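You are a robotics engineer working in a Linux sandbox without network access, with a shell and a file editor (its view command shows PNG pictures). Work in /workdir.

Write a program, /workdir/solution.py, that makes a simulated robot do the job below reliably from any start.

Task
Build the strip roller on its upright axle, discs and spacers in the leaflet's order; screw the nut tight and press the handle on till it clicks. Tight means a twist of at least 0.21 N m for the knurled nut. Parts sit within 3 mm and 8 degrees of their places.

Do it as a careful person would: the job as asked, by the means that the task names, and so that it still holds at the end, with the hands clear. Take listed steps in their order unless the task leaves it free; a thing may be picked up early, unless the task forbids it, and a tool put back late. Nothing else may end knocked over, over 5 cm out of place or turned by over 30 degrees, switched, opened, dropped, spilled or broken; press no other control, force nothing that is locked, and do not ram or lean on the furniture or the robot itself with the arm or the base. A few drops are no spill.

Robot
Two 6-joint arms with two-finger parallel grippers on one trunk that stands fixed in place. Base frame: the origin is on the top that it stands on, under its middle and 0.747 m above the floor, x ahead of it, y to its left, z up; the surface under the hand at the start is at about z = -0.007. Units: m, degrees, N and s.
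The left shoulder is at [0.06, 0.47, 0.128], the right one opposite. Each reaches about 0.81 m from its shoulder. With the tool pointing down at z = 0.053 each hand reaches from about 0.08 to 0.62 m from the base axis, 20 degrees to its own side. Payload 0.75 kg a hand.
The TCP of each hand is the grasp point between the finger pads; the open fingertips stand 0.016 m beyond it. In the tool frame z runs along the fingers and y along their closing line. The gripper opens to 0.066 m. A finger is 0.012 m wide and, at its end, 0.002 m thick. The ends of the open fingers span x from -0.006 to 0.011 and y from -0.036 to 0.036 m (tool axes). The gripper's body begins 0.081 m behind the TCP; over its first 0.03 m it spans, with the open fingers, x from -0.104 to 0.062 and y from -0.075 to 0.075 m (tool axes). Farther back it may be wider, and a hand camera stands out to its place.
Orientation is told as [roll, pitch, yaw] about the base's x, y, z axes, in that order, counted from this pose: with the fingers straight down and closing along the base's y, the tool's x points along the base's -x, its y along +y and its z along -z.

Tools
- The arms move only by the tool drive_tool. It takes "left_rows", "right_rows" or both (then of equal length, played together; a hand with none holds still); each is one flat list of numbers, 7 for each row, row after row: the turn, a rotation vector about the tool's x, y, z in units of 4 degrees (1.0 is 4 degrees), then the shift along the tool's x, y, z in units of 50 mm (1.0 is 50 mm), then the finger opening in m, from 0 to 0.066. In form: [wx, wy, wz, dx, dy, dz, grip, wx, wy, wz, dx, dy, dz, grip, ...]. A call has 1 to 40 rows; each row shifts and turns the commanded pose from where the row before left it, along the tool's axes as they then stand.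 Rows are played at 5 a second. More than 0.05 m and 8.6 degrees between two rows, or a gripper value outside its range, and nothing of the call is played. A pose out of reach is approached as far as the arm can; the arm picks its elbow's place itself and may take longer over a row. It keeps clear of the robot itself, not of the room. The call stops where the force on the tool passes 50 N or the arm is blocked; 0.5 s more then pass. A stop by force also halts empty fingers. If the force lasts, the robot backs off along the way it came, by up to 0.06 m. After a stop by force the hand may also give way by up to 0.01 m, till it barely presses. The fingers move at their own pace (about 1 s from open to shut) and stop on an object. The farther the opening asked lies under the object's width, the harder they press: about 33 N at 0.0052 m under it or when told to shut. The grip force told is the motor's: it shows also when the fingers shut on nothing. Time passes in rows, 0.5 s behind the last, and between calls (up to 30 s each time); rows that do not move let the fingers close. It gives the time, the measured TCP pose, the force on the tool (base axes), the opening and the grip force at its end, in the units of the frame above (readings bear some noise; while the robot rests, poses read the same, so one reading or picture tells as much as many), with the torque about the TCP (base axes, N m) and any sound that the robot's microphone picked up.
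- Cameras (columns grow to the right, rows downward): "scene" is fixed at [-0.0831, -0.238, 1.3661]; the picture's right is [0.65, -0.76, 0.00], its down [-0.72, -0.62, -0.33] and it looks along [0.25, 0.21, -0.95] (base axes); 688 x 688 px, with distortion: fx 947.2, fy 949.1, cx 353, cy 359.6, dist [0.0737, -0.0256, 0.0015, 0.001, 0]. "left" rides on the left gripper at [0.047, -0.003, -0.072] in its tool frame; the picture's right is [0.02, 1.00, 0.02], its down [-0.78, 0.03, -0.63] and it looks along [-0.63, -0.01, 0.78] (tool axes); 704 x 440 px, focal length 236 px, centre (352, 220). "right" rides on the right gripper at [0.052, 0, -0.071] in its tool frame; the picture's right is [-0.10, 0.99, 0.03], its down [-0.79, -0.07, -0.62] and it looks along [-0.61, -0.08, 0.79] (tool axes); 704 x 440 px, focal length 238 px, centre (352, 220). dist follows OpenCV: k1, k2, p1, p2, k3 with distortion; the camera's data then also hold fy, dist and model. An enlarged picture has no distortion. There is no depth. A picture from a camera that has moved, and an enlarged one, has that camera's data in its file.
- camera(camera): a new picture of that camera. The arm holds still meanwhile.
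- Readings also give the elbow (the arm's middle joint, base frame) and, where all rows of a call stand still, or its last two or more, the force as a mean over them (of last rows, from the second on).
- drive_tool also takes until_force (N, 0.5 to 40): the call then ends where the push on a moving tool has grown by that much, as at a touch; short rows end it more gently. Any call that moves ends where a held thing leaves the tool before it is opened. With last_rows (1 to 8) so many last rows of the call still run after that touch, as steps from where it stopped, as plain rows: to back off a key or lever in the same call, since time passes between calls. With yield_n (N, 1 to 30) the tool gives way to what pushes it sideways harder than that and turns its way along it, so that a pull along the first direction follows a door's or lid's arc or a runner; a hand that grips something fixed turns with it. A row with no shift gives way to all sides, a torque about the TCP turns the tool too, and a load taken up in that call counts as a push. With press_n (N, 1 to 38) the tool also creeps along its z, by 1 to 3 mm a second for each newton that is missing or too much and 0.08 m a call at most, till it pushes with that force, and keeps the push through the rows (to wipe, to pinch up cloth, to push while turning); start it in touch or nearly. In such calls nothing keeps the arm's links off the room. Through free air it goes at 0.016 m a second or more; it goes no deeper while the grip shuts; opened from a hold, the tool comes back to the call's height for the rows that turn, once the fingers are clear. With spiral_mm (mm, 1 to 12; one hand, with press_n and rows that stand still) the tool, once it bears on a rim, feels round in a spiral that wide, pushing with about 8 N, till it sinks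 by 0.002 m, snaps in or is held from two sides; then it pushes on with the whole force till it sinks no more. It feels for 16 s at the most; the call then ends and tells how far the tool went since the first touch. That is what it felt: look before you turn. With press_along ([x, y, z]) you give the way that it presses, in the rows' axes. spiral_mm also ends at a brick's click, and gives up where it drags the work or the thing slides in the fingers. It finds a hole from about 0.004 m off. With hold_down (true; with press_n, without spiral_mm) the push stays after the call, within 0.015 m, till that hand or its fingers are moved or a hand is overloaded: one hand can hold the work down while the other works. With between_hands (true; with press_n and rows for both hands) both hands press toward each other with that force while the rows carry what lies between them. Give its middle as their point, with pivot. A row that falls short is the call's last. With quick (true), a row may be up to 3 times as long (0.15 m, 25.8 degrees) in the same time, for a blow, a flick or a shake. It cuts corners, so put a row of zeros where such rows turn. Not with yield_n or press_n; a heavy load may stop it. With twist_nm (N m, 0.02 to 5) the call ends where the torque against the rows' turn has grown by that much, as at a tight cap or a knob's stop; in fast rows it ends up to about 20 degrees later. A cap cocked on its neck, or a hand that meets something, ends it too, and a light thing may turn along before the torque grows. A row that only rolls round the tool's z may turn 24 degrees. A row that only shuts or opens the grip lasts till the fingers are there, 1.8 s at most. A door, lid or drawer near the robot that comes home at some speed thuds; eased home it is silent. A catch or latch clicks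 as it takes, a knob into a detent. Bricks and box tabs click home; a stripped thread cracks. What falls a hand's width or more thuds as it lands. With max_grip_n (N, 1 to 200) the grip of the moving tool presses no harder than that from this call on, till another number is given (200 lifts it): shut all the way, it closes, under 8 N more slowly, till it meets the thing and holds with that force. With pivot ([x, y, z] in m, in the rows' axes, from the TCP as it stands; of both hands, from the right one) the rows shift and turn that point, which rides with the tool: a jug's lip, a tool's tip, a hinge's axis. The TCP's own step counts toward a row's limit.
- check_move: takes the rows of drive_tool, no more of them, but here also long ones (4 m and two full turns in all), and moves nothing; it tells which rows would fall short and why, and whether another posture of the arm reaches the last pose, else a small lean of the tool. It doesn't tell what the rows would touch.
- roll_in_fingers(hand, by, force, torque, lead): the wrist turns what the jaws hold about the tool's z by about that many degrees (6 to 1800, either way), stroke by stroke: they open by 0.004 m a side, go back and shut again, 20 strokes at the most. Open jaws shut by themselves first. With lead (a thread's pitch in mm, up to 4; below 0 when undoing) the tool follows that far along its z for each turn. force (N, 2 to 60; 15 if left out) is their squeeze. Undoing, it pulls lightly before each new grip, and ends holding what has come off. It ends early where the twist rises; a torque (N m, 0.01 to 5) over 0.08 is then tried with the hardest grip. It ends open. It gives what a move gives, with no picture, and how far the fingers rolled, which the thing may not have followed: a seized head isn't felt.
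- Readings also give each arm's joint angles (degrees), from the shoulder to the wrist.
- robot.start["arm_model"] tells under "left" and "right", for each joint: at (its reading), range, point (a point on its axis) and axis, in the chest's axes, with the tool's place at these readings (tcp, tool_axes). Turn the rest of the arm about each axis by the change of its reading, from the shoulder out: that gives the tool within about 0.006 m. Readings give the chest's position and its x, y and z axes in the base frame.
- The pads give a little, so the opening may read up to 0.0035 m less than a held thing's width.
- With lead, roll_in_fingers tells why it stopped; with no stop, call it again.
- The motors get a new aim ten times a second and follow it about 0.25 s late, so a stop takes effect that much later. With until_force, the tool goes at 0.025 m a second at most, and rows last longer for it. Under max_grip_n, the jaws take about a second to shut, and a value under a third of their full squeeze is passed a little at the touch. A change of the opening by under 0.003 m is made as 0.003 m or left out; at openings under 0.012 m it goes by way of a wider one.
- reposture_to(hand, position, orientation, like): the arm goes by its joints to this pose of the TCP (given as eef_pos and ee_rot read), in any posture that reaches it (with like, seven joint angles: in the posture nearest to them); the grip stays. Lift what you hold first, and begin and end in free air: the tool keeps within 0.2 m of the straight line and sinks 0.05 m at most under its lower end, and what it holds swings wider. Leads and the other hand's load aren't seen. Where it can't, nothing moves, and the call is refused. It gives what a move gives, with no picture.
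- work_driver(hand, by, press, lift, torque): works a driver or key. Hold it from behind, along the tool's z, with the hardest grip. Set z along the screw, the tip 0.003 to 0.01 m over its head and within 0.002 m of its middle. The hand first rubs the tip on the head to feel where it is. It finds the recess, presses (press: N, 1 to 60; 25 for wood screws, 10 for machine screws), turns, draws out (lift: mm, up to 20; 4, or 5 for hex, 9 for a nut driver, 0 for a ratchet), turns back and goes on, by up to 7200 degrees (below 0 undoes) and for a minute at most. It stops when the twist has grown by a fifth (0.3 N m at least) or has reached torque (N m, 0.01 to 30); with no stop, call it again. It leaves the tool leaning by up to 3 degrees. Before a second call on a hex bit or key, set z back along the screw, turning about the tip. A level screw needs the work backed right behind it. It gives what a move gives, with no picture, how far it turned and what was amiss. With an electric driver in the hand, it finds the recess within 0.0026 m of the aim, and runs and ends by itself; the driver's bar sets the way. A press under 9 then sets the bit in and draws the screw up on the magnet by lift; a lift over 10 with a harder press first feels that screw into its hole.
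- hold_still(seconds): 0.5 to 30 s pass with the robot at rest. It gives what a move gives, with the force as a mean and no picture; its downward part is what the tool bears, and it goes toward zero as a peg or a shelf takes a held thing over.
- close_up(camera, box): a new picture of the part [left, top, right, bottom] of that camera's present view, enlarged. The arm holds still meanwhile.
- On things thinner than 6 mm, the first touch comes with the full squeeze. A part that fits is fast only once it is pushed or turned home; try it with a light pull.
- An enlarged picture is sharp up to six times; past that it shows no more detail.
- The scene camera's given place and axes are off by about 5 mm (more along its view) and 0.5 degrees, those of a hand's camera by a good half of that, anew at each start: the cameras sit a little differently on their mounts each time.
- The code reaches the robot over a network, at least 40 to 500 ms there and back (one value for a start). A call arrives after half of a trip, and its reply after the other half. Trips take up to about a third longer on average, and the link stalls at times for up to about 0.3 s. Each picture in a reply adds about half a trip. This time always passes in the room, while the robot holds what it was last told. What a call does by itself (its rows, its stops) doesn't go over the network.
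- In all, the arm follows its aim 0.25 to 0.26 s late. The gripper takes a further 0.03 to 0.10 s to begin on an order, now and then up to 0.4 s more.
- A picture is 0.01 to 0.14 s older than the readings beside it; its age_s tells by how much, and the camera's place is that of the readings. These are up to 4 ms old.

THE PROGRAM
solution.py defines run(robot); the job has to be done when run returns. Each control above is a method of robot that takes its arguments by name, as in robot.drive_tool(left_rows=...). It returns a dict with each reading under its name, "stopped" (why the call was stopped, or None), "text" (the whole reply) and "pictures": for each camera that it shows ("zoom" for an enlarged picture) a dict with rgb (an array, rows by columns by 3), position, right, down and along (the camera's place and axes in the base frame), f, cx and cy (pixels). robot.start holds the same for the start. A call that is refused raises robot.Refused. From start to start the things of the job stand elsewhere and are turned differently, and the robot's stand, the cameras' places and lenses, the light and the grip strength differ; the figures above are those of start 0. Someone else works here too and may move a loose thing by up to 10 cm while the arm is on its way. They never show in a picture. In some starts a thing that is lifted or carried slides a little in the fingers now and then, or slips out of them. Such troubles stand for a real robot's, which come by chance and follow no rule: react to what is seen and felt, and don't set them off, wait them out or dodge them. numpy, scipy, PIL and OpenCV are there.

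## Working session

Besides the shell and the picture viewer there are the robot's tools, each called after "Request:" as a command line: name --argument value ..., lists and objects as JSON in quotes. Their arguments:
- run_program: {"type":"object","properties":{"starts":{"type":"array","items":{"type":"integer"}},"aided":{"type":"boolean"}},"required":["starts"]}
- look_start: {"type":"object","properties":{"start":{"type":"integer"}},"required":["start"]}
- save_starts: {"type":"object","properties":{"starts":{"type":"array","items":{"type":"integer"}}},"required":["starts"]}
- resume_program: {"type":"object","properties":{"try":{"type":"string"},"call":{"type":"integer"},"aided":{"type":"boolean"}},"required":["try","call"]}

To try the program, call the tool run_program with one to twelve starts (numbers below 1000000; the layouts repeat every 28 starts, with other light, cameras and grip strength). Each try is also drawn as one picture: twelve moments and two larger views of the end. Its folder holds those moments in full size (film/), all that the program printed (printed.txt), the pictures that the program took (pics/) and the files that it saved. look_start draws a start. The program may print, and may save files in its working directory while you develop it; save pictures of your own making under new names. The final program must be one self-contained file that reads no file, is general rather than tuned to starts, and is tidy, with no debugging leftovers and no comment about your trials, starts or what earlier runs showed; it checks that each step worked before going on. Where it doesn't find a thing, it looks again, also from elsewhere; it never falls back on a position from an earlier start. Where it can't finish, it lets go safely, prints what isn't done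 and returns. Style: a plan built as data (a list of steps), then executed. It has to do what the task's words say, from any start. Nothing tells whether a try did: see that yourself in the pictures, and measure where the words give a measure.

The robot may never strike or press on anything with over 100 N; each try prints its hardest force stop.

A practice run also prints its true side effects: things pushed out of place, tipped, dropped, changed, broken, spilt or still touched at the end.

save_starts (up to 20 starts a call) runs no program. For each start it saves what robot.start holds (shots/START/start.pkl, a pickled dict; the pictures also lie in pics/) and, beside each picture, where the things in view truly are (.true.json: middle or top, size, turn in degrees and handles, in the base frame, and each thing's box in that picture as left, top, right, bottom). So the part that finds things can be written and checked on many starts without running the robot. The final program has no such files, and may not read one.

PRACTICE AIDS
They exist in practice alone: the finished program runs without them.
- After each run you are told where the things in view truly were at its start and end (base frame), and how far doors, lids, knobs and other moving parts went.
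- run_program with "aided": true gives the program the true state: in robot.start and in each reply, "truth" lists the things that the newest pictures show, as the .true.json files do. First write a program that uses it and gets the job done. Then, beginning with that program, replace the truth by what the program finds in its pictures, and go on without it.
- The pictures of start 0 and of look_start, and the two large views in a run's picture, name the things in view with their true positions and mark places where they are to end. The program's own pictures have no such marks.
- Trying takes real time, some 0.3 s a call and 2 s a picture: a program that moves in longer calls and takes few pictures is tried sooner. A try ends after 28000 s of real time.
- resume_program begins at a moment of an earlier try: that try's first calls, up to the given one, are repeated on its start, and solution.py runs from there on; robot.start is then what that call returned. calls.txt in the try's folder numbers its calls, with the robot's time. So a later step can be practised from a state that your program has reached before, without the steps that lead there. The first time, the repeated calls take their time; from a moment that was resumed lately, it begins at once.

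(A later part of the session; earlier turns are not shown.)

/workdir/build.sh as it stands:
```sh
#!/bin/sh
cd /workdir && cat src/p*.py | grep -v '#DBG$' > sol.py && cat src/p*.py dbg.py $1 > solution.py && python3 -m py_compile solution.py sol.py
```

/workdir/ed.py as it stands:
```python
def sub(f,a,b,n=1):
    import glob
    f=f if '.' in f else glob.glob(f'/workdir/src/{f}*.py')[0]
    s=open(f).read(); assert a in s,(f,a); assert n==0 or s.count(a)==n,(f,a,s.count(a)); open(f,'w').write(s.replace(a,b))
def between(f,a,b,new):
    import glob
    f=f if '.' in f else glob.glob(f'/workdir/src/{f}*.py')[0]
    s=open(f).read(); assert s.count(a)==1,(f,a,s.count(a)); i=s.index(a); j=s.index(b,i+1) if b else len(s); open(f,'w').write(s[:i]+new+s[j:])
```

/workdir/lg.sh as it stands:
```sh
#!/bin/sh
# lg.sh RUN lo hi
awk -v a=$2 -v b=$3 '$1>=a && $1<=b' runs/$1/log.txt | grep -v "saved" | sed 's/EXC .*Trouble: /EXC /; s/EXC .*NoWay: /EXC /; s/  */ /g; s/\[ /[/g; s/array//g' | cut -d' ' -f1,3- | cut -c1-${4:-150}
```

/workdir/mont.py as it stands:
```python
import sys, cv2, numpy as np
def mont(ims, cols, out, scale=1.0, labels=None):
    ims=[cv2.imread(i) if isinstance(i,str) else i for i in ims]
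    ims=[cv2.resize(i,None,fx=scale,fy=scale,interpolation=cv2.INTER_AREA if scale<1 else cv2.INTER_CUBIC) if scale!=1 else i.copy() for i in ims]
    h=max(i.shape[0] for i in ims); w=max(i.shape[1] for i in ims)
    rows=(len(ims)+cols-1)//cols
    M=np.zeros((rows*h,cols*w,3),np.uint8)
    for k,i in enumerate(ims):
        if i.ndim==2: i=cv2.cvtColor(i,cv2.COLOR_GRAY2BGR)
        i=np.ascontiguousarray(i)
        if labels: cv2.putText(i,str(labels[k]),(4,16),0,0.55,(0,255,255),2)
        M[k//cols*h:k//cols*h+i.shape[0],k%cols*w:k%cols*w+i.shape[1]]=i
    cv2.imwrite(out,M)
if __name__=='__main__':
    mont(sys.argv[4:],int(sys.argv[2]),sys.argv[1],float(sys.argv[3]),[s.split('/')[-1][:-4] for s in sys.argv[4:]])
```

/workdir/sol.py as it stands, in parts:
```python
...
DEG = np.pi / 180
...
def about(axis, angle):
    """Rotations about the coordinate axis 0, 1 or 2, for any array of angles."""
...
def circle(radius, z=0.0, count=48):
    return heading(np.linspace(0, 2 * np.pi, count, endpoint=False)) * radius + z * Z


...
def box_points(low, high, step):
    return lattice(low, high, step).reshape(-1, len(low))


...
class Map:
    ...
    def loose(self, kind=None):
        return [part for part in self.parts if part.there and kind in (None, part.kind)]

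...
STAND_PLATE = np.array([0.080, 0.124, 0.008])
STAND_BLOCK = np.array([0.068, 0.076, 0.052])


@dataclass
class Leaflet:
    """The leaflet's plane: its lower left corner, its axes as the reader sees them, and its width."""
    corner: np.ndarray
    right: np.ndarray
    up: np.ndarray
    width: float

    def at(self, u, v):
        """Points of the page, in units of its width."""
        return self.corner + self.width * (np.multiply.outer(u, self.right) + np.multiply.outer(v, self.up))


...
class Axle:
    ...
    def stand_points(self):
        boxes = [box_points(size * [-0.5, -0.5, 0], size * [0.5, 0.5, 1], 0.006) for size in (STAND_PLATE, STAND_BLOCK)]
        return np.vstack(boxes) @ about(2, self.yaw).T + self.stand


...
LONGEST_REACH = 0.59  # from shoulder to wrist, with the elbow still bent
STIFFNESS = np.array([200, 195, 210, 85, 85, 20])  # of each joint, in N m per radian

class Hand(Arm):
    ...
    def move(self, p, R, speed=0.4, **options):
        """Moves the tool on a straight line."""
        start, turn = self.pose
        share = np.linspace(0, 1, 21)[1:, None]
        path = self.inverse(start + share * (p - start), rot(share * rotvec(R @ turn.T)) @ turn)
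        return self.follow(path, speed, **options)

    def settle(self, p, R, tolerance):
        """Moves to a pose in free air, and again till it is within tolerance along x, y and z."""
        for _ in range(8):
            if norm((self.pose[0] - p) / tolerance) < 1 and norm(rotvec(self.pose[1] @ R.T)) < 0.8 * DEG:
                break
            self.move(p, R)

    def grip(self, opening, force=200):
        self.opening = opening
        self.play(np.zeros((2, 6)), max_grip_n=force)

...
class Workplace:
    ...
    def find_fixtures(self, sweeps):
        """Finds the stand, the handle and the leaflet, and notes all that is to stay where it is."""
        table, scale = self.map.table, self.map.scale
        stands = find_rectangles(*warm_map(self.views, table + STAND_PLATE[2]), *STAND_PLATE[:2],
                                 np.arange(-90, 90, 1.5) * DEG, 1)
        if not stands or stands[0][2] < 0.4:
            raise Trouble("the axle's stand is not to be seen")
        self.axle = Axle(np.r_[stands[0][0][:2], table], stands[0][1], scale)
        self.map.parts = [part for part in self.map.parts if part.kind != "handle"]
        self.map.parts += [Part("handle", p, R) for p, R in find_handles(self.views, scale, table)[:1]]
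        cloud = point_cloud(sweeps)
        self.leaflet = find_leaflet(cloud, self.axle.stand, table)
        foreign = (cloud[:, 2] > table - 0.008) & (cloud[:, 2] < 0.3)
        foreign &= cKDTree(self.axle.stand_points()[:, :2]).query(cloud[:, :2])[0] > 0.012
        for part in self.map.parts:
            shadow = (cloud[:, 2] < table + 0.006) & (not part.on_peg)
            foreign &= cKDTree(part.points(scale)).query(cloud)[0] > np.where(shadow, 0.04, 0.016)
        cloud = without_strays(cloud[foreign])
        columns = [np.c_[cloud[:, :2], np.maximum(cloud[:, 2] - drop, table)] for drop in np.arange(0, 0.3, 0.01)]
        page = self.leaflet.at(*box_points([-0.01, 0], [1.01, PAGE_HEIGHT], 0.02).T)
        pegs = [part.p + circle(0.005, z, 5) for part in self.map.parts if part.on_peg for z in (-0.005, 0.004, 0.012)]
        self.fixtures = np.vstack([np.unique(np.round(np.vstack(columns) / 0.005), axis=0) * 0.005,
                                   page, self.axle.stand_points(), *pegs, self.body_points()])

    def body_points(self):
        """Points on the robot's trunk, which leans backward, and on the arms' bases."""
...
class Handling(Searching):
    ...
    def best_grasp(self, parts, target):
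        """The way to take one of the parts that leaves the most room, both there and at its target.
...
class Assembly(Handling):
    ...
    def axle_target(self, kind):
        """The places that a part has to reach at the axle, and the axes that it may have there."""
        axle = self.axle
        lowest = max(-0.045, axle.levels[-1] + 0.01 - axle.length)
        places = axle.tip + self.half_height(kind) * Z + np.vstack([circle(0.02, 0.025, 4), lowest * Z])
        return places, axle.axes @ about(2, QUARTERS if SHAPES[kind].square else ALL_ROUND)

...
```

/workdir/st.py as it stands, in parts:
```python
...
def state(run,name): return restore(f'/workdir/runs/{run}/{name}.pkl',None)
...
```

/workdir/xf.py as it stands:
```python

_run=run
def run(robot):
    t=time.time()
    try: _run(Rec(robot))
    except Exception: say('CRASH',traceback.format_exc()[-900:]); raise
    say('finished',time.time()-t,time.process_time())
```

```bash
cd /workdir && export OMP_NUM_THREADS=1 OPENBLAS_NUM_THREADS=1 && python3 - <<'E'
from ed import *
sub('p5','''        pegs = [part.p + circle(0.005, z, 5) for part in self.map.parts if part.on_peg for z in (-0.005, 0.004, 0.012)]
        self.fixtures = np.vstack([np.unique(np.round(np.vstack(columns) / 0.005), axis=0) * 0.005,
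                                   page, self.axle.stand_points(), *pegs, self.body_points()])
''','''        board = board_points(np.array([part.p for part in self.map.parts if part.on_peg]), scale, table)
        self.fixtures = np.vstack([np.unique(np.round(np.vstack(columns) / 0.005), axis=0) * 0.005,
                                   page, board, self.axle.stand_points(), self.body_points()])
''')
sub('p4','''STAND_BLOCK = np.array([0.068, 0.076, 0.052])
''','''STAND_BLOCK = np.array([0.068, 0.076, 0.052])
BOARD_MARGIN, BOARD_HEIGHT = 0.031, 0.008


def board_points(discs, scale, table):
    """Points in the pegs that hold the discs, and in the board on which they stand in square rows."""
    if not len(discs):
        return np.zeros((0, 3))
    steps = (discs[:, None] - discs) @ [1, 1j, 0]
    axes = about(2, np.angle(np.sum(steps[np.abs(steps) < 0.09] ** 4)) / 4)
    rows = np.c_[(discs @ axes)[:, :2], np.full(len(discs), table + BOARD_HEIGHT / 2)]
    margin = scale * BOARD_MARGIN * (X + Y)
    board = box_points(rows.min(axis=0) - margin, rows.max(axis=0) + margin, 0.004) @ axes.T
    return np.vstack([board] + [p + circle(0.005, z, 5) for p in discs for z in (-0.005, 0.004, 0.012)])
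''')
sub('p5','''            self.move(p, R)

    def grip''','''            self.move(p, R)
            if self.force[2] > BORNE:
                break

    def grip''')
sub('p5','''STIFFNESS = ''','''BORNE = 14  # an upward force, beyond any friction, that tells of the hand resting on something
STIFFNESS = ''')
sub('p5','''Moves to a pose in free air, and again till it is within tolerance along x, y and z.''','''Moves to a pose, and again till it is within tolerance along x, y and z or rests on something.''')
E
cat > t54.py <<'E'
from st import *
for run,name in [('020_start68','t4'),('019_start63','s0'),('020_start69','t1')]:
    w=state(run,name)
    w.fixtures=np.vstack([w.fixtures,board_points(np.array([p.p for p in w.map.parts if p.on_peg]),w.map.scale,w.map.table)])
    for kind in ('narrow spacer','disc'):
        for part in w.map.loose(kind):
            g=w.best_grasp([part],w.axle_target(kind)); print(run,kind,part.p*1e3,g.hand.name,round(g.yaw/DEG),round(g.lean/DEG),round(g.opening*1e3),round(g.merit*1e3,1))
E
python3 t54.py | grep -v "disc" ; python3 t54.py | grep disc | awk '{printf "%s ", $NF}'; ./build.sh xf.py
```

```text
Traceback (most recent call last):
  File "<stdin>", line 2, in <module>
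  File "/workdir/ed.py", line 4, in sub
    s=open(f).read(); assert a in s,(f,a); assert n==0 or s.count(a)==n,(f,a,s.count(a)); open(f,'w').write(s.replace(a,b))
                             ^^^^^^
AssertionError: ('/workdir/src/p5_motion.py', '        pegs = [part.p + circle(0.005, z, 5) for part in self.map.parts if part.on_peg for z in (-0.005, 0.004, 0.012)]\n        self.fixtures = np.vstack([np.unique(np.round(np.vstack(columns) / 0.005), axis=0) * 0.005,\n                                   page, self.axle.stand_points(), *pegs, self.body_points()])\n')
Traceback (most recent call last):
  File "/workdir/t54.py", line 4, in <module>
    w.fixtures=np.vstack([w.fixtures,board_points(np.array([p.p for p in w.map.parts if p.on_peg]),w.map.scale,w.map.table)])
                                     ^^^^^^^^^^^^
NameError: name 'board_points' is not defined. Did you mean: 'box_points'?
Traceback (most recent call last):
  File "/workdir/t54.py", line 4, in <module>
    w.fixtures=np.vstack([w.fixtures,board_points(np.array([p.p for p in w.map.parts if p.on_peg]),w.map.scale,w.map.table)])
                                     ^^^^^^^^^^^^
NameError: name 'board_points' is not defined. Did you mean: 'box_points'?
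```

```bash
cd /workdir && export OMP_NUM_THREADS=1 OPENBLAS_NUM_THREADS=1 && python3 - <<'E'
from ed import *
sub('p6','''        pegs = [part.p + circle(0.005, z, 5) for part in self.map.parts if part.on_peg for z in (-0.005, 0.004, 0.012)]
        self.fixtures = np.vstack([np.unique(np.round(np.vstack(columns) / 0.005), axis=0) * 0.005,
                                   page, self.axle.stand_points(), *pegs, self.body_points()])
''','''        board = board_points(np.array([part.p for part in self.map.parts if part.on_peg]), scale, table)
        self.fixtures = np.vstack([np.unique(np.round(np.vstack(columns) / 0.005), axis=0) * 0.005,
                                   page, board, self.axle.stand_points(), self.body_points()])
''')
sub('p4','''STAND_BLOCK = np.array([0.068, 0.076, 0.052])
''','''STAND_BLOCK = np.array([0.068, 0.076, 0.052])
BOARD_MARGIN, BOARD_HEIGHT = 0.031, 0.008


def board_points(discs, scale, table):
    """Points in the pegs that hold the discs, and in the board on which they stand in square rows."""
    if not len(discs):
        return np.zeros((0, 3))
    steps = (discs[:, None] - discs) @ [1, 1j, 0]
    axes = about(2, np.angle(np.sum(steps[np.abs(steps) < 0.09] ** 4)) / 4)
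    rows = np.c_[(discs @ axes)[:, :2], np.full(len(discs), table + BOARD_HEIGHT / 2)]
    margin = scale * BOARD_MARGIN * (X + Y)
    board = box_points(rows.min(axis=0) - margin, rows.max(axis=0) + margin, 0.004) @ axes.T
    return np.vstack([board] + [p + circle(0.005, z, 5) for p in discs for z in (-0.005, 0.004, 0.012)])
''')
sub('p5','''            self.move(p, R)

    def grip''','''            self.move(p, R)
            if self.force[2] > BORNE:
                break

    def grip''')
sub('p5','''STIFFNESS = ''','''BORNE = 14  # an upward force, beyond any friction, that tells of the hand resting on something
STIFFNESS = ''')
sub('p5','''Moves to a pose in free air, and again till it is within tolerance along x, y and z.''','''Moves to a pose, and again till it is within tolerance along x, y and z or rests on something.''')
E
python3 t54.py > a.out; grep -v disc a.out; grep disc a.out | awk '{printf "%s ", $NF}'; ./build.sh xf.py
```

```text
020_start68 narrow spacer [336.6 327.2   5.4] left 50 10 45 7.4
020_start68 narrow spacer [317.9  30.    5.4] left 340 35 45 18.9
020_start68 narrow spacer [229.4 160.1   5.4] left 270 20 45 15.8
020_start68 narrow spacer [169.  231.9   5.4] left 40 35 45 18.4
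019_start63 narrow spacer [ 180.9 -130.7   -1.1] left 310 35 42 18.5
019_start63 narrow spacer [297.4 -10.   -1.1] left 340 35 42 18.0
019_start63 narrow spacer [346.  126.3  -1.1] left 270 20 42 12.6
019_start63 narrow spacer [ 246.5 -245.8   -1.1] right 290 40 42 17.2
020_start69 narrow spacer [364.9  39.4   1.8] left 20 35 44 18.9
020_start69 narrow spacer [271.7 -16.8   1.8] left 0 35 44 18.9
020_start69 narrow spacer [463.6 -67.6   1.8] left 310 35 44 19.6
020_start69 narrow spacer [74.9 48.8  1.8] left 170 35 44 18.7
18.4 18.6 18.5 18.6 18.5 17.5 17.5 15.9 17.5 17.7 16.5 17.6 18.2 18.5 18.6 18.5 18.4 17.2 17.6 
```

Request:
run_program --starts '[70,71,72,73,74,75,76,77,78,79,80,81]' --aided true

```text
start 70: the program ran to its end; ended at 1586 s after 779 calls; force stops 0; side effects: none; picture: runs/021_start70/film.png
truly, at the start (base frame, m): end collar middle [0.326, -0.151, -0.001], turned 6.0 degrees; fluted disc middle [0.279, 0.12, 0.014], turned -103.0 degrees; wide spacer middle [0.502, -0.301, 0.006], turned -120.0 degrees; fluted disc middle [0.267, 0.187, 0.014], turned -92.0 degrees; narrow spacer middle [0.547, -0.357, 0.001], turned 139.0 degrees; fluted disc middle [0.251, 0.256, 0.014], turned -93.0 degrees; narrow spacer middle [0.289, -0.075, 0.001], turned 29.0 degrees; fluted disc middle [0.351, 0.135, 0.014], turned 111.0 degrees; wide spacer middle [0.149, -0.045, 0.006], turned 51.0 degrees; fluted disc middle [0.337, 0.204, 0.014], turned -78.0 degrees; narrow spacer middle [0.26, -0.007, 0.001], turned 151.0 degrees; fluted disc middle [0.323, 0.271, 0.014], turned 112.0 degrees; narrow spacer middle [0.292, -0.242, 0.001], turned -171.0 degrees; fluted disc middle [0.423, 0.149, 0.014], turned 105.0 degrees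; end collar middle [0.472, -0.138, -0.001], turned -129.0 degrees; knurled nut middle [0.205, -0.043, 0.0], turned 90.0 degrees
truly, at the end (base frame, m): end collar middle [0.383, -0.033, 0.202], turned 119.0 degrees; fluted disc middle [0.383, -0.034, 0.121], turned -106.0 degrees; fluted disc middle [0.383, -0.034, 0.164], turned -124.0 degrees; fluted disc middle [0.383, -0.033, 0.196], turned 130.0 degrees; narrow spacer middle [0.383, -0.033, 0.113], turned 95.0 degrees; fluted disc middle [0.383, -0.034, 0.078], turned 124.0 degrees; wide spacer middle [0.383, -0.034, 0.092], turned -78.0 degrees; fluted disc middle [0.383, -0.033, 0.137], turned 96.0 degrees; narrow spacer middle [0.383, -0.034, 0.129], turned -151.0 degrees; fluted disc middle [0.383, -0.034, 0.18], turned -163.0 degrees; narrow spacer middle [0.383, -0.033, 0.172], turned 88.0 degrees; fluted disc middle [0.383, -0.034, 0.105], turned 151.0 degrees; knurled nut middle [0.383, -0.033, 0.211], turned 120.0 degrees; roller handle middle [0.525, -0.094, 0.006], turned -38.0 degrees; press barrel middle [0.502, -0.46, 0.05], turned -99.0 degrees; fine sev die middle [0.32, -0.518, 0.0], turned -46.0 degrees
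slide on collar: the collar is no longer where it was
slide on handle: the handle's bore is not to be seen
slide on handle: the handle's bore is not to be seen
slide on handle: the handle's bore is not to be seen
slide on handle: the handle's bore is not to be seen
slide on handle: the handle's bore is not to be seen
slide on handle: the handle's bore is not to be seen
slide on handle: the handle's bore is not to be seen
slide on handle: the handle's bore is not to be seen
Not done: slide on handle, press home handle

start 71: the program ran to its end; ended at 1624 s after 791 calls; force stops 0; side effects: none; picture: runs/021_start71/film.png
truly, at the start (base frame, m): end collar middle [0.226, -0.207, -0.006], turned 13.0 degrees; fluted disc middle [0.157, 0.17, 0.01], turned -91.0 degrees; wide spacer middle [0.345, -0.058, 0.001], turned 73.0 degrees; fluted disc middle [0.156, 0.241, 0.01], turned -98.0 degrees; narrow spacer middle [0.414, 0.051, -0.004], turned 18.0 degrees; fluted disc middle [0.154, 0.313, 0.01], turned -92.0 degrees; narrow spacer middle [0.186, -0.136, -0.004], turned 121.0 degrees; fluted disc middle [0.231, 0.169, 0.01], turned 78.0 degrees; wide spacer middle [0.236, -0.296, 0.001], turned -37.0 degrees; fluted disc middle [0.23, 0.24, 0.01], turned 97.0 degrees; narrow spacer middle [0.365, -0.304, -0.004], turned -161.0 degrees; fluted disc middle [0.23, 0.312, 0.01], turned 61.0 degrees; narrow spacer middle [0.402, -0.139, -0.004], turned 54.0 degrees; fluted disc middle [0.305, 0.169, 0.01], turned -93.0 degrees; end collar middle [0.362, -0.157, -0.006], turned 44.0 degrees; knurled nut middle [0.229, 0.03, -0.005], turned -115.0 degrees
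truly, at the end (base frame, m): end collar middle [0.348, 0.045, 0.2], turned 20.0 degrees; fluted disc middle [0.348, 0.045, 0.134], turned 179.0 degrees; wide spacer middle [0.348, 0.045, 0.088], turned -18.0 degrees; fluted disc middle [0.348, 0.045, 0.162], turned 144.0 degrees; narrow spacer middle [0.348, 0.045, 0.11], turned 98.0 degrees; fluted disc middle [0.348, 0.045, 0.194], turned 14.0 degrees; fluted disc middle [0.349, 0.045, 0.102], turned 40.0 degrees; wide spacer middle [0.348, 0.045, 0.148], turned 102.0 degrees; fluted disc middle [0.348, 0.045, 0.118], turned -63.0 degrees; narrow spacer middle [0.348, 0.045, 0.186], turned -15.0 degrees; fluted disc middle [0.348, 0.045, 0.178], turned 161.0 degrees; narrow spacer middle [0.349, 0.045, 0.126], turned 43.0 degrees; fluted disc middle [0.348, 0.045, 0.074], turned -6.0 degrees; end collar middle [0.348, 0.045, 0.068], turned 174.0 degrees; knurled nut middle [0.348, 0.045, 0.209], turned 82.0 degrees; roller handle middle [0.348, 0.045, 0.246], turned -85.0 degrees
slide on collar: the collar is no longer where it was
The strip roller is built.

start 72: the program ran to its end; ended at 1688 s after 878 calls; force stops 0; side effects: none; picture: runs/021_start72/film.png
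truly, at the start (base frame, m): end collar middle [0.402, -0.156, 0.004], turned -120.0 degrees; fluted disc middle [0.282, 0.216, 0.021], turned 103.0 degrees; wide spacer middle [0.285, 0.111, 0.012], turned 140.0 degrees; fluted disc middle [0.283, 0.294, 0.021], turned 91.0 degrees; narrow spacer middle [0.209, 0.176, 0.006], turned 97.0 degrees; fluted disc middle [0.281, 0.369, 0.021], turned -111.0 degrees; narrow spacer middle [0.311, -0.155, 0.006], turned -22.0 degrees; fluted disc middle [0.36, 0.214, 0.021], turned -107.0 degrees; wide spacer middle [0.469, -0.217, 0.012], turned 58.0 degrees; fluted disc middle [0.363, 0.293, 0.021], turned 67.0 degrees; narrow spacer middle [0.245, -0.155, 0.006], turned -4.0 degrees; fluted disc middle [0.361, 0.37, 0.021], turned 89.0 degrees; narrow spacer middle [0.212, 0.123, 0.006], turned -102.0 degrees; fluted disc middle [0.441, 0.213, 0.021], turned 75.0 degrees; end collar middle [0.372, -0.097, 0.004], turned -26.0 degrees; knurled nut middle [0.138, -0.088, 0.005], turned -81.0 degrees
truly, at the end (base frame, m): end collar middle [0.34, 0.101, 0.227], turned -125.0 degrees; fluted disc middle [0.34, 0.101, 0.12], turned 27.0 degrees; wide spacer middle [0.34, 0.101, 0.105], turned -6.0 degrees; fluted disc middle [0.34, 0.101, 0.185], turned -38.0 degrees; fluted disc middle [0.34, 0.101, 0.22], turned 112.0 degrees; narrow spacer middle [0.34, 0.101, 0.194], turned 1.0 degrees; fluted disc middle [0.34, 0.101, 0.091], turned -69.0 degrees; wide spacer middle [0.34, 0.101, 0.17], turned -160.0 degrees; fluted disc middle [0.34, 0.101, 0.155], turned 121.0 degrees; narrow spacer middle [0.34, 0.101, 0.211], turned 2.0 degrees; fluted disc middle [0.34, 0.101, 0.203], turned 152.0 degrees; fluted disc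 middle [0.341, 0.101, 0.138], turned 110.0 degrees; end collar middle [0.34, 0.101, 0.084], turned -39.0 degrees; knurled nut middle [0.34, 0.101, 0.236], turned -124.0 degrees; roller handle middle [0.34, 0.101, 0.276], turned 89.0 degrees; press barrel middle [0.42, -0.34, 0.064], turned -92.0 degrees
slide on wide spacer: the wide spacer is no longer where it was
screw down nut: the nut has not run down its thread
The strip roller is built.

start 73: the program ran to its end; ended at 2104 s after 1139 calls; force stops 0; side effects: none; picture: runs/021_start73/film.png
truly, at the start (base frame, m): end collar middle [0.248, -0.174, 0.001], turned -130.0 degrees; fluted disc middle [0.204, 0.288, 0.017], turned 71.0 degrees; wide spacer middle [0.403, -0.017, 0.009], turned -107.0 degrees; fluted disc middle [0.213, 0.366, 0.017], turned -97.0 degrees; narrow spacer middle [0.399, 0.065, 0.003], turned -127.0 degrees; fluted disc middle [0.221, 0.44, 0.017], turned -85.0 degrees; narrow spacer middle [0.235, 0.147, 0.003], turned -64.0 degrees; fluted disc middle [0.284, 0.279, 0.017], turned -103.0 degrees; wide spacer middle [0.245, -0.045, 0.009], turned 49.0 degrees; fluted disc middle [0.291, 0.356, 0.017], turned 83.0 degrees; narrow spacer middle [0.495, 0.345, 0.003], turned -24.0 degrees; fluted disc middle [0.302, 0.431, 0.017], turned 89.0 degrees; narrow spacer middle [0.062, -0.087, 0.003], turned 79.0 degrees; fluted disc middle [0.362, 0.271, 0.017], turned 82.0 degrees; end collar middle [0.136, 0.001, 0.001], turned -108.0 degrees; knurled nut middle [0.208, 0.087, 0.002], turned -171.0 degrees
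truly, at the end (base frame, m): end collar middle [0.348, 0.11, 0.221], turned -123.0 degrees; fluted disc middle [0.348, 0.11, 0.133], turned -44.0 degrees; wide spacer middle [0.348, 0.111, 0.101], turned -167.0 degrees; fluted disc middle [0.348, 0.11, 0.18], turned 133.0 degrees; fluted disc middle [0.348, 0.11, 0.214], turned -38.0 degrees; fluted disc middle [0.348, 0.11, 0.116], turned 107.0 degrees; wide spacer middle [0.348, 0.111, 0.165], turned 18.0 degrees; fluted disc middle [0.348, 0.11, 0.15], turned -67.0 degrees; fluted disc middle [0.348, 0.11, 0.197], turned -73.0 degrees; fluted disc middle [0.348, 0.11, 0.086], turned 168.0 degrees; end collar middle [0.348, 0.11, 0.08], turned 3.0 degrees; knurled nut middle [0.348, 0.11, 0.23], turned 5.0 degrees; press barrel middle [0.416, -0.372, 0.057], turned -108.0 degrees; sealing ring middle [0.344, -0.438, 0.001], turned -148.0 degrees; sev press leaflet middle [0.564, -0.577, 0.134], turned -94.0 degrees; fine sev die middle [0.259, -0.391, 0.002], turned -117.0 degrees
slide on disc: the fingers did not get around the disc
slide on handle: the handle is no longer where it was
slide on handle: the handle is no longer where it was
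slide on handle: the handle is no longer where it was
slide on handle: no hand can take a handle to the axle
slide on handle: the handle is no longer where it was
slide on handle: the handle is no longer where it was
slide on handle: no hand can take a handle to the axle
slide on handle: the handle is no longer where it was
Not done: slide on handle, press home handle

start 74: the program ran to its end; ended at 1613 s after 845 calls; force stops 0; side effects: none; picture: runs/021_start74/film.png
truly, at the start (base frame, m): end collar middle [0.438, -0.164, 0.003], turned 118.0 degrees; fluted disc middle [0.241, 0.182, 0.02], turned 78.0 degrees; wide spacer middle [0.258, 0.049, 0.012], turned 106.0 degrees; fluted disc middle [0.222, 0.256, 0.02], turned -75.0 degrees; narrow spacer middle [0.478, -0.079, 0.005], turned -79.0 degrees; fluted disc middle [0.199, 0.331, 0.02], turned -91.0 degrees; narrow spacer middle [0.213, -0.189, 0.005], turned 85.0 degrees; fluted disc middle [0.318, 0.203, 0.02], turned -76.0 degrees; wide spacer middle [0.216, 0.056, 0.012], turned 154.0 degrees; fluted disc middle [0.299, 0.276, 0.02], turned -64.0 degrees; narrow spacer middle [0.288, -0.032, 0.005], turned -168.0 degrees; fluted disc middle [0.277, 0.353, 0.02], turned 109.0 degrees; narrow spacer middle [0.412, -0.242, 0.005], turned -96.0 degrees; fluted disc middle [0.395, 0.221, 0.02], turned 111.0 degrees; end collar middle [0.157, -0.009, 0.003], turned -133.0 degrees; knurled nut middle [0.147, -0.091, 0.005], turned -10.0 degrees
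truly, at the end (base frame, m): end collar middle [0.354, 0.079, 0.227], turned 43.0 degrees; fluted disc middle [0.354, 0.079, 0.138], turned -45.0 degrees; wide spacer middle [0.354, 0.08, 0.106], turned 45.0 degrees; fluted disc middle [0.354, 0.079, 0.185], turned 158.0 degrees; narrow spacer middle [0.354, 0.079, 0.147], turned -96.0 degrees; fluted disc middle [0.354, 0.08, 0.22], turned 150.0 degrees; narrow spacer middle [0.354, 0.08, 0.194], turned 108.0 degrees; fluted disc middle [0.354, 0.08, 0.091], turned 52.0 degrees; wide spacer middle [0.354, 0.079, 0.17], turned 76.0 degrees; fluted disc middle [0.354, 0.08, 0.156], turned 48.0 degrees; fluted disc middle [0.354, 0.079, 0.203], turned -178.0 degrees; narrow spacer middle [0.354, 0.08, 0.212], turned 170.0 degrees; fluted disc middle [0.354, 0.08, 0.12], turned -165.0 degrees; end collar middle [0.354, 0.079, 0.084], turned -17.0 degrees; knurled nut middle [0.354, 0.079, 0.237], turned 24.0 degrees; roller handle middle [0.354, 0.079, 0.277], turned -86.0 degrees
slide on nut: the left hand was stopped: stopped in row 6 (left hand): the held thing left the tool; the commanded pose is now the measured one
slide on handle: the handle is no longer where it was
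The strip roller is built.

start 75: the program ran to its end; ended at 1576 s after 902 calls; force stops 0; side effects: none; picture: runs/021_start75/film.png
truly, at the start (base frame, m): end collar middle [0.263, 0.027, 0.0], turned -88.0 degrees; fluted disc middle [0.32, 0.148, 0.016], turned 55.0 degrees; wide spacer middle [0.221, -0.117, 0.008], turned 115.0 degrees; fluted disc middle [0.335, 0.216, 0.016], turned 79.0 degrees; narrow spacer middle [0.486, -0.086, 0.002], turned -56.0 degrees; fluted disc middle [0.351, 0.284, 0.016], turned -113.0 degrees; narrow spacer middle [0.491, -0.001, 0.002], turned 45.0 degrees; fluted disc middle [0.389, 0.131, 0.016], turned 86.0 degrees; wide spacer middle [0.125, -0.329, 0.008], turned -30.0 degrees; fluted disc middle [0.406, 0.2, 0.016], turned -91.0 degrees; narrow spacer middle [0.258, -0.309, 0.002], turned 87.0 degrees; fluted disc middle [0.422, 0.266, 0.016], turned 84.0 degrees; narrow spacer middle [0.122, -0.003, 0.002], turned 27.0 degrees; fluted disc middle [0.46, 0.113, 0.016], turned 65.0 degrees; end collar middle [0.458, -0.302, 0.0], turned -103.0 degrees; knurled nut middle [0.314, -0.223, 0.002], turned 160.0 degrees
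truly, at the end (base frame, m): end collar middle [0.384, -0.064, 0.073], turned -88.0 degrees; fluted disc middle [0.385, -0.064, 0.079], turned 37.0 degrees; wide spacer middle [0.385, -0.064, 0.093], turned -13.0 degrees; fluted disc middle [0.384, -0.064, 0.165], turned -50.0 degrees; fluted disc middle [0.384, -0.064, 0.197], turned -15.0 degrees; fluted disc middle [0.384, -0.064, 0.106], turned 58.0 degrees; fluted disc middle [0.385, -0.064, 0.138], turned -40.0 degrees; fluted disc middle [0.385, -0.064, 0.181], turned -78.0 degrees; narrow spacer middle [0.384, -0.064, 0.173], turned -100.0 degrees; fluted disc middle [0.384, -0.064, 0.122], turned 101.0 degrees; end collar middle [0.384, -0.064, 0.203], turned 174.0 degrees; knurled nut middle [0.385, -0.064, 0.212], turned -117.0 degrees; roller handle middle [0.385, -0.064, 0.248], turned -93.0 degrees; press barrel middle [0.486, -0.474, 0.055], turned -149.0 degrees; press lid middle [0.378, -0.515, 0.005], turned -87.0 degrees; star die middle [0.302, -0.483, 0.002], turned -140.0 degrees
slide on collar: the collar is no longer where it was
slide on wide spacer: the fingers did not get around the wide spacer
screw down nut: the nut has not run down its thread
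The strip roller is built.

start 76: the program ran to its end; ended at 1486 s after 771 calls; force stops 0; side effects: none; picture: runs/021_start76/film.png
truly, at the start (base frame, m): end collar middle [0.23, 0.024, -0.003], turned -105.0 degrees; fluted disc middle [0.349, 0.186, 0.015], turned -76.0 degrees; wide spacer middle [0.169, -0.075, 0.006], turned 4.0 degrees; fluted disc middle [0.34, 0.264, 0.015], turned -89.0 degrees; narrow spacer middle [0.341, -0.174, -0.001], turned -144.0 degrees; fluted disc middle [0.326, 0.343, 0.015], turned 111.0 degrees; narrow spacer middle [0.289, -0.007, -0.001], turned 32.0 degrees; fluted disc middle [0.431, 0.198, 0.015], turned 102.0 degrees; wide spacer middle [0.351, -0.098, 0.006], turned 68.0 degrees; fluted disc middle [0.419, 0.276, 0.015], turned -75.0 degrees; narrow spacer middle [0.367, -0.356, -0.001], turned 72.0 degrees; fluted disc middle [0.41, 0.356, 0.015], turned 93.0 degrees; narrow spacer middle [0.3, 0.085, -0.001], turned -135.0 degrees; fluted disc middle [0.515, 0.21, 0.015], turned -91.0 degrees; end collar middle [0.452, -0.17, -0.003], turned -137.0 degrees; knurled nut middle [0.452, -0.357, -0.001], turned 85.0 degrees
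truly, at the end (base frame, m): end collar middle [0.388, 0.019, 0.08], turned 173.0 degrees; fluted disc middle [0.387, 0.019, 0.087], turned 172.0 degrees; wide spacer middle [0.388, 0.019, 0.169], turned -15.0 degrees; fluted disc middle [0.388, 0.019, 0.154], turned 141.0 degrees; narrow spacer middle [0.388, 0.019, 0.193], turned -145.0 degrees; fluted disc middle [0.388, 0.019, 0.202], turned -17.0 degrees; narrow spacer middle [0.388, 0.019, 0.127], turned 3.0 degrees; fluted disc middle [0.387, 0.018, 0.118], turned -17.0 degrees; wide spacer middle [0.387, 0.019, 0.102], turned 16.0 degrees; fluted disc middle [0.387, 0.019, 0.184], turned -23.0 degrees; narrow spacer middle [0.387, 0.019, 0.211], turned -145.0 degrees; fluted disc middle [0.387, 0.019, 0.22], turned 155.0 degrees; narrow spacer middle [0.387, 0.019, 0.145], turned 126.0 degrees; fluted disc middle [0.388, 0.019, 0.136], turned -74.0 degrees; end collar middle [0.388, 0.019, 0.227], turned -45.0 degrees; knurled nut middle [0.388, 0.019, 0.237], turned -151.0 degrees
The strip roller is built.

start 77: the program ran to its end; ended at 1585 s after 835 calls; force stops 0; side effects: none; picture: runs/021_start77/film.png
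truly, at the start (base frame, m): end collar middle [0.286, -0.058, -0.005], turned -26.0 degrees; fluted disc middle [0.098, 0.179, 0.011], turned 65.0 degrees; wide spacer middle [0.365, 0.023, 0.003], turned 81.0 degrees; fluted disc middle [0.12, 0.247, 0.011], turned -119.0 degrees; narrow spacer middle [0.393, -0.208, -0.003], turned 75.0 degrees; fluted disc middle [0.145, 0.316, 0.011], turned 45.0 degrees; narrow spacer middle [0.214, -0.017, -0.003], turned 84.0 degrees; fluted disc middle [0.168, 0.155, 0.011], turned 67.0 degrees; wide spacer middle [0.164, -0.029, 0.003], turned -125.0 degrees; fluted disc middle [0.192, 0.222, 0.011], turned -98.0 degrees; narrow spacer middle [0.368, -0.297, -0.003], turned -142.0 degrees; fluted disc middle [0.217, 0.291, 0.011], turned 88.0 degrees; narrow spacer middle [0.261, -0.223, -0.003], turned 102.0 degrees; fluted disc middle [0.239, 0.131, 0.011], turned 52.0 degrees; end collar middle [0.385, 0.083, -0.005], turned 79.0 degrees; knurled nut middle [0.229, -0.109, -0.004], turned -18.0 degrees
truly, at the end (base frame, m): fluted disc middle [0.299, 0.033, 0.136], turned 10.0 degrees; wide spacer middle [0.299, 0.032, 0.09], turned 161.0 degrees; fluted disc middle [0.299, 0.032, 0.18], turned 123.0 degrees; fluted disc middle [0.299, 0.032, 0.197], turned 141.0 degrees; fluted disc middle [0.3, 0.033, 0.104], turned -11.0 degrees; wide spacer middle [0.299, 0.033, 0.15], turned 150.0 degrees; fluted disc middle [0.3, 0.033, 0.12], turned 104.0 degrees; fluted disc middle [0.299, 0.032, 0.164], turned 152.0 degrees; fluted disc middle [0.299, 0.033, 0.076], turned 123.0 degrees; end collar middle [0.299, 0.032, 0.203], turned -84.0 degrees; knurled nut middle [0.299, 0.032, 0.212], turned 43.0 degrees;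 roller handle middle [0.299, 0.032, 0.249], turned -174.0 degrees; press barrel middle [0.45, -0.426, 0.047], turned -118.0 degrees; press lid middle [0.344, -0.42, 0.0], turned -87.0 degrees; sealing ring middle [0.383, -0.518, -0.005], turned -89.0 degrees; star die middle [0.267, -0.432, -0.004], turned -100.0 degrees
slide on nut: the nut is no longer where it was
The strip roller is built.

start 78: the program ran to its end; ended at 1853 s after 878 calls; force stops 0; side effects: none; picture: runs/021_start78/film.png
truly, at the start (base frame, m): end collar middle [0.287, 0.007, -0.003], turned -145.0 degrees; fluted disc middle [0.237, 0.08, 0.015], turned -95.0 degrees; wide spacer middle [0.416, 0.01, 0.006], turned -131.0 degrees; fluted disc middle [0.236, 0.162, 0.015], turned -92.0 degrees; narrow spacer middle [0.157, -0.082, 0.0], turned 94.0 degrees; fluted disc middle [0.236, 0.24, 0.015], turned -76.0 degrees; narrow spacer middle [0.435, -0.183, 0.0], turned 164.0 degrees; fluted disc middle [0.319, 0.078, 0.015], turned -91.0 degrees; wide spacer middle [0.267, -0.348, 0.006], turned -109.0 degrees; fluted disc middle [0.32, 0.159, 0.015], turned 62.0 degrees; narrow spacer middle [0.305, -0.17, 0.0], turned 73.0 degrees; fluted disc middle [0.319, 0.241, 0.015], turned -76.0 degrees; narrow spacer middle [0.22, -0.187, 0.0], turned 62.0 degrees; fluted disc middle [0.406, 0.079, 0.015], turned 99.0 degrees; end collar middle [0.43, -0.054, -0.003], turned -97.0 degrees; knurled nut middle [0.168, -0.015, -0.001], turned -13.0 degrees
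truly, at the end (base frame, m): end collar middle [0.348, -0.048, 0.231], turned -19.0 degrees; fluted disc middle [0.348, -0.047, 0.138], turned -148.0 degrees; wide spacer middle [0.349, -0.047, 0.172], turned 11.0 degrees; fluted disc middle [0.349, -0.047, 0.188], turned -130.0 degrees; fluted disc middle [0.348, -0.047, 0.224], turned 134.0 degrees; fluted disc middle [0.348, -0.047, 0.089], turned -61.0 degrees; fluted disc middle [0.349, -0.047, 0.157], turned 31.0 degrees; narrow spacer middle [0.349, -0.047, 0.129], turned -31.0 degrees; fluted disc middle [0.349, -0.048, 0.206], turned 10.0 degrees; fluted disc middle [0.349, -0.047, 0.12], turned 130.0 degrees; end collar middle [0.348, -0.047, 0.082], turned -176.0 degrees; knurled nut middle [0.349, -0.047, 0.242], turned 135.0 degrees; roller handle middle [0.349, -0.047, 0.283], turned -178.0 degrees; press barrel middle [0.422, -0.493, 0.05], turned -64.0 degrees; press lid middle [0.321, -0.486, 0.002], turned -92.0 degrees; ribbon die middle [0.264, -0.415, -0.002], turned -64.0 degrees
The strip roller is built.

start 79: the program ran to its end; ended at 1624 s after 784 calls; force stops 0; side effects: none; picture: runs/021_start79/film.png
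truly, at the start (base frame, m): end collar middle [0.158, 0.065, -0.003], turned 107.0 degrees; fluted disc middle [0.229, 0.185, 0.014], turned -59.0 degrees; wide spacer middle [0.315, -0.269, 0.005], turned -31.0 degrees; fluted disc middle [0.219, 0.262, 0.014], turned 90.0 degrees; narrow spacer middle [0.537, -0.176, -0.001], turned 134.0 degrees; fluted disc middle [0.206, 0.34, 0.014], turned -73.0 degrees; narrow spacer middle [0.355, -0.098, -0.001], turned -88.0 degrees; fluted disc middle [0.31, 0.198, 0.014], turned -64.0 degrees; wide spacer middle [0.459, 0.13, 0.005], turned -172.0 degrees; fluted disc middle [0.299, 0.275, 0.014], turned -75.0 degrees; narrow spacer middle [0.29, -0.055, -0.001], turned -131.0 degrees; fluted disc middle [0.288, 0.35, 0.014], turned 92.0 degrees; narrow spacer middle [0.143, -0.24, -0.001], turned -43.0 degrees; fluted disc middle [0.392, 0.21, 0.014], turned -65.0 degrees; end collar middle [0.584, -0.201, -0.003], turned 78.0 degrees; knurled nut middle [0.283, 0.006, -0.002], turned -6.0 degrees
truly, at the end (base frame, m): end collar middle [0.374, 0.046, 0.078], turned -124.0 degrees; fluted disc middle [0.374, 0.045, 0.132], turned -140.0 degrees; wide spacer middle [0.373, 0.045, 0.165], turned 118.0 degrees; fluted disc middle [0.373, 0.045, 0.18], turned -8.0 degrees; narrow spacer middle [0.373, 0.046, 0.189], turned 104.0 degrees; fluted disc middle [0.374, 0.046, 0.215], turned 21.0 degrees; narrow spacer middle [0.373, 0.046, 0.141], turned -109.0 degrees; fluted disc middle [0.374, 0.046, 0.085], turned -149.0 degrees; wide spacer middle [0.374, 0.046, 0.1], turned -166.0 degrees; fluted disc middle [0.373, 0.046, 0.15], turned -17.0 degrees; fluted disc middle [0.373, 0.045, 0.198], turned 178.0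 degrees; narrow spacer middle [0.373, 0.045, 0.206], turned -16.0 degrees; fluted disc middle [0.373, 0.046, 0.115], turned 12.0 degrees; end collar middle [0.374, 0.046, 0.222], turned 41.0 degrees; knurled nut middle [0.373, 0.046, 0.232], turned -42.0 degrees; roller handle middle [0.373, 0.046, 0.272], turned -91.0 degrees
The strip roller is built.

start 80: the program ran to its end; ended at 1582 s after 827 calls; force stops 0; side effects: none; picture: runs/021_start80/film.png
truly, at the start (base frame, m): end collar middle [0.164, 0.058, -0.002], turned 57.0 degrees; fluted disc middle [0.274, 0.197, 0.015], turned -63.0 degrees; wide spacer middle [0.304, -0.003, 0.007], turned -102.0 degrees; fluted disc middle [0.273, 0.277, 0.015], turned 55.0 degrees; narrow spacer middle [0.184, -0.122, 0.0], turned 103.0 degrees; fluted disc middle [0.274, 0.356, 0.015], turned 70.0 degrees; narrow spacer middle [0.476, -0.032, 0.0], turned -16.0 degrees; fluted disc middle [0.359, 0.198, 0.015], turned -103.0 degrees; wide spacer middle [0.237, -0.021, 0.007], turned 0.0 degrees; fluted disc middle [0.357, 0.278, 0.015], turned -106.0 degrees; narrow spacer middle [0.186, 0.123, 0.0], turned -53.0 degrees; fluted disc middle [0.354, 0.356, 0.015], turned 101.0 degrees; narrow spacer middle [0.343, -0.079, 0.0], turned -159.0 degrees; fluted disc middle [0.44, 0.198, 0.015], turned 103.0 degrees; end collar middle [0.292, -0.111, -0.002], turned 43.0 degrees; knurled nut middle [0.172, 0.173, 0.0], turned 121.0 degrees
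truly, at the end (base frame, m): end collar middle [0.369, 0.061, 0.226], turned 165.0 degrees; fluted disc middle [0.368, 0.061, 0.135], turned -166.0 degrees; wide spacer middle [0.369, 0.061, 0.102], turned -155.0 degrees; fluted disc middle [0.369, 0.061, 0.183], turned -63.0 degrees; fluted disc middle [0.369, 0.061, 0.219], turned -67.0 degrees; narrow spacer middle [0.368, 0.061, 0.144], turned -41.0 degrees; fluted disc middle [0.369, 0.061, 0.087], turned 172.0 degrees; wide spacer middle [0.369, 0.061, 0.168], turned -20.0 degrees; fluted disc middle [0.368, 0.061, 0.153], turned -48.0 degrees; fluted disc middle [0.369, 0.061, 0.201], turned -179.0 degrees; narrow spacer middle [0.369, 0.061, 0.126], turned 172.0 degrees; fluted disc middle [0.369, 0.061, 0.117], turned 167.0 degrees; end collar middle [0.369, 0.061, 0.08], turned 25.0 degrees; knurled nut middle [0.369, 0.061, 0.236], turned -32.0 degrees; roller handle middle [0.369, 0.061, 0.276], turned -88.0 degrees; press barrel middle [0.447, -0.449, 0.051], turned -47.0 degrees
screw down nut: the nut has not run down its thread
The strip roller is built.

start 81: the program ran to its end; ended at 1575 s after 811 calls; force stops 0; side effects: none; picture: runs/021_start81/film.png
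truly, at the start (base frame, m): end collar middle [0.192, -0.08, -0.006], turned -98.0 degrees; fluted disc middle [0.263, 0.262, 0.009], turned 93.0 degrees; wide spacer middle [0.369, -0.062, 0.001], turned 81.0 degrees; fluted disc middle [0.259, 0.331, 0.009], turned -94.0 degrees; narrow spacer middle [0.238, 0.175, -0.004], turned 34.0 degrees; fluted disc middle [0.259, 0.401, 0.009], turned -92.0 degrees; narrow spacer middle [0.382, 0.019, -0.004], turned 145.0 degrees; fluted disc middle [0.336, 0.263, 0.009], turned 105.0 degrees; wide spacer middle [0.307, -0.203, 0.001], turned 136.0 degrees; fluted disc middle [0.331, 0.334, 0.009], turned -62.0 degrees; narrow spacer middle [0.296, 0.064, -0.004], turned -174.0 degrees; fluted disc middle [0.33, 0.404, 0.009], turned -75.0 degrees; narrow spacer middle [0.177, 0.111, -0.004], turned 21.0 degrees; fluted disc middle [0.408, 0.265, 0.009], turned 87.0 degrees; end collar middle [0.34, 0.177, -0.006], turned -113.0 degrees; knurled nut middle [0.327, -0.026, -0.005], turned -76.0 degrees
truly, at the end (base frame, m): end collar middle [0.391, 0.111, 0.196], turned -39.0 degrees; fluted disc middle [0.391, 0.111, 0.115], turned -28.0 degrees; wide spacer middle [0.391, 0.111, 0.086], turned 57.0 degrees; fluted disc middle [0.391, 0.112, 0.158], turned 146.0 degrees; narrow spacer middle [0.391, 0.111, 0.166], turned -65.0 degrees; fluted disc middle [0.391, 0.111, 0.19], turned 126.0 degrees; narrow spacer middle [0.391, 0.112, 0.108], turned 65.0 degrees; fluted disc middle [0.391, 0.111, 0.1], turned 20.0 degrees; wide spacer middle [0.391, 0.111, 0.145], turned -123.0 degrees; fluted disc middle [0.391, 0.112, 0.131], turned -2.0 degrees; fluted disc middle [0.391, 0.111, 0.174], turned -5.0 degrees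; narrow spacer middle [0.391, 0.111, 0.182], turned -61.0 degrees; fluted disc middle [0.391, 0.111, 0.073], turned 158.0 degrees; end collar middle [0.391, 0.111, 0.067], turned -175.0 degrees; knurled nut middle [0.391, 0.112, 0.205], turned -152.0 degrees; roller handle middle [0.391, 0.112, 0.24], turned 84.0 degrees
The strip roller is built.
```

```bash
cd /workdir && cp -r src src_021 && for s in 70 71 72 73 74 75 77 80; do echo "== $s: $(grep EXC runs/021_start$s/log.txt | cut -d' ' -f1 | tr '\n' ' ')"; done; ./lg.sh 021_start70 760 780 | head -12; for s in 70 71 72 74 75 77; do grep -B1 "EXC.*check_place\|EXC.*no longer" runs/021_start$s/log.txt | grep -v EXC | cut -c1-80; done
```

```text
== 70: 159 770 771 772 773 774 775 776 777 
== 71: 162 
== 72: 263 764 
== 73: 583 952 994 1039 1068 1071 1088 1133 1137 
== 74: 583 776 
== 75: 160 432 684 
== 77: 591 
== 80: 644 
760 seat [-0.4 -0.8 0.2] 0.84 0.0
767 tight 13.22 [21.9 7.1 11.4 30.1 41.8] 24.6 [-4.8 -10.2 0. ] [([0.383, -0.033, 0.211], 120.0, 0)]
770 EXC the handle's bore is not to be seen
771 EXC the handle's bore is not to be seen
772 EXC the handle's bore is not to be seen
773 EXC the handle's bore is not to be seen
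774 EXC the handle's bore is not to be seen
775 EXC the handle's bore is not to be seen
776 EXC the handle's bore is not to be seen
777 EXC the handle's bore is not to be seen
779 finished 3113.35 97.58
159 372s   place [12.   1.4  0. ] 0.0
162 360s   place [ 9.1  9.7 -0. ] 0.06
263 528s   place [-13.9  -8.6  -0. ] 0.05
776 1462s   place [-14.5   4.9  -0. ] 0.2
160 341s   place [0. 0. 0.] 0.0
591 1055s   place [0. 0. 0.] 0.0
```

```bash
cd /workdir && export OMP_NUM_THREADS=1 OPENBLAS_NUM_THREADS=1 && cat t44.py; ./lg.sh 021_start73 945 1140 130 | grep -v "seek\|found" | head -60
```

```text
"""t44.py RUN:state:kind ... merits per lean + top view"""
from st import *
np.set_printoptions(precision=0)
def top(w):
    im=np.full((520,620,3),255,np.uint8)
    def px(p): return int(310-(p[1]-.05)*700),int(500-p[0]*700)
    P=w.obstacles().tree.data; P=P[np.argsort(P[:,2])]
    for p in P: cv2.circle(im,px(p),1,[int(c) for c in cv2.applyColorMap(np.uint8([[np.clip(p[2]/.3*255,0,255)]]),cv2.COLORMAP_JET)[0,0]],-1)
    for part in w.map.loose():
        cv2.putText(im,part.kind[:4],px(part.p),0,.4,(0,0,0))
        if part.kind=='handle': cv2.arrowedLine(im,px(part.p),px(part.p+.06*part.R[:,2]),(0,0,255))
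    return im
if __name__=='__main__':
  ims=[]
  for a in sys.argv[1:]:
    run,s,kind=a.split(':'); w=state(run,s); ims.append(top(w))
    print(a,w.axle.tip*1e3,len(w.axle.stack))
    for part in w.map.loose(kind):
        O=w.obstacles(without=part); print(part.p*1e3,part.R[:,2]*100)
        for hand,yaws in itertools.product(w.hands,grasp_headings(part)):
            A=[];B=[]
            for lean in LEANS:
                p,R=w.grasp_pose(part,yaws,lean)
                m=merit_of(hand, hand.inverse(np.linspace(p, hover(p, R)[0], 3), R), O, w.opening_for(kind)); k=m.argmax()
                A.append(m.max()*1e3); B.append(w.best_turn(hand,w.load_of(part,p[k],R[k]),w.axle_target(kind),O)[1]*1e3)
            f=lambda A:' '.join('  .' if a<-99 else '%3d'%a for a in A)
            print(' ',hand.name[0],f(A),'\n   ',f(B))
  mont(ims,2,'v/a.png',1,sys.argv[1:])
948 tight 12.86 [48.8] 26.9 [-9.9 9.3 -19.4] [([0.348, 0.111, 0.23], 4.0, 0)]
952 place [0. 0. 0.] 0.0
952 EXC the handle is no longer where it was
963 search handle [(([340.4, 232.3]), 0.63), (([335.5, 223.3]), 0.6), (([198.1, 324.4]), 0.59)] [(([339. , 128.9]), 0.41)]
994 place [-13.2 -12.8 0. ] 0.39
994 EXC the handle is no longer where it was
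1006 search handle [(([341.4, 231.4]), 0.61), (([198.1, 324.4]), 0.6), (([265.5, 240.9]), 0.6)] [(([339. , 128.9]), 0.53)]
1039 place [-6.1 -5.9 -0.1] 0.52
1039 EXC the handle is no longer where it was
1050 search handle [(([340.4, 232.3]), 0.61), (([283.5, 388. ]), 0.6), (([335.5, 223.3]), 0.59)] [(([335.1, 127.2]), 0.52)]
1068 place [-0.5 0.2 0.1] 0.6
1068 bore 1 -0.05
1068 EXC no hand can take a handle to the axle
1071 place [0.5 -0.6 0. ] 0.53
1071 EXC the handle is no longer where it was
1082 search handle [(([341.4, 232.3]), 0.61), (([283.5, 388. ]), 0.6), (([198.1, 324.4]), 0.6)] [(([339. , 128.9]), 0.54)]
1088 place [-6.6 -1.2 0. ] 0.49
1088 EXC the handle is no longer where it was
1099 search handle [(([340.4, 232.3]), 0.61), (([283.5, 387. ]), 0.6), (([198.1, 324.4]), 0.59)] [(([339. , 128.9]), 0.53)]
1133 place [-5.9 0.1 -0.2] 0.56
1133 bore -1 -0.01
1133 EXC no hand can take a handle to the axle
1137 place [-3.5 0.8 -0. ] 0.47
1137 EXC the handle is no longer where it was
1139 finished 3567.02 216.72
```

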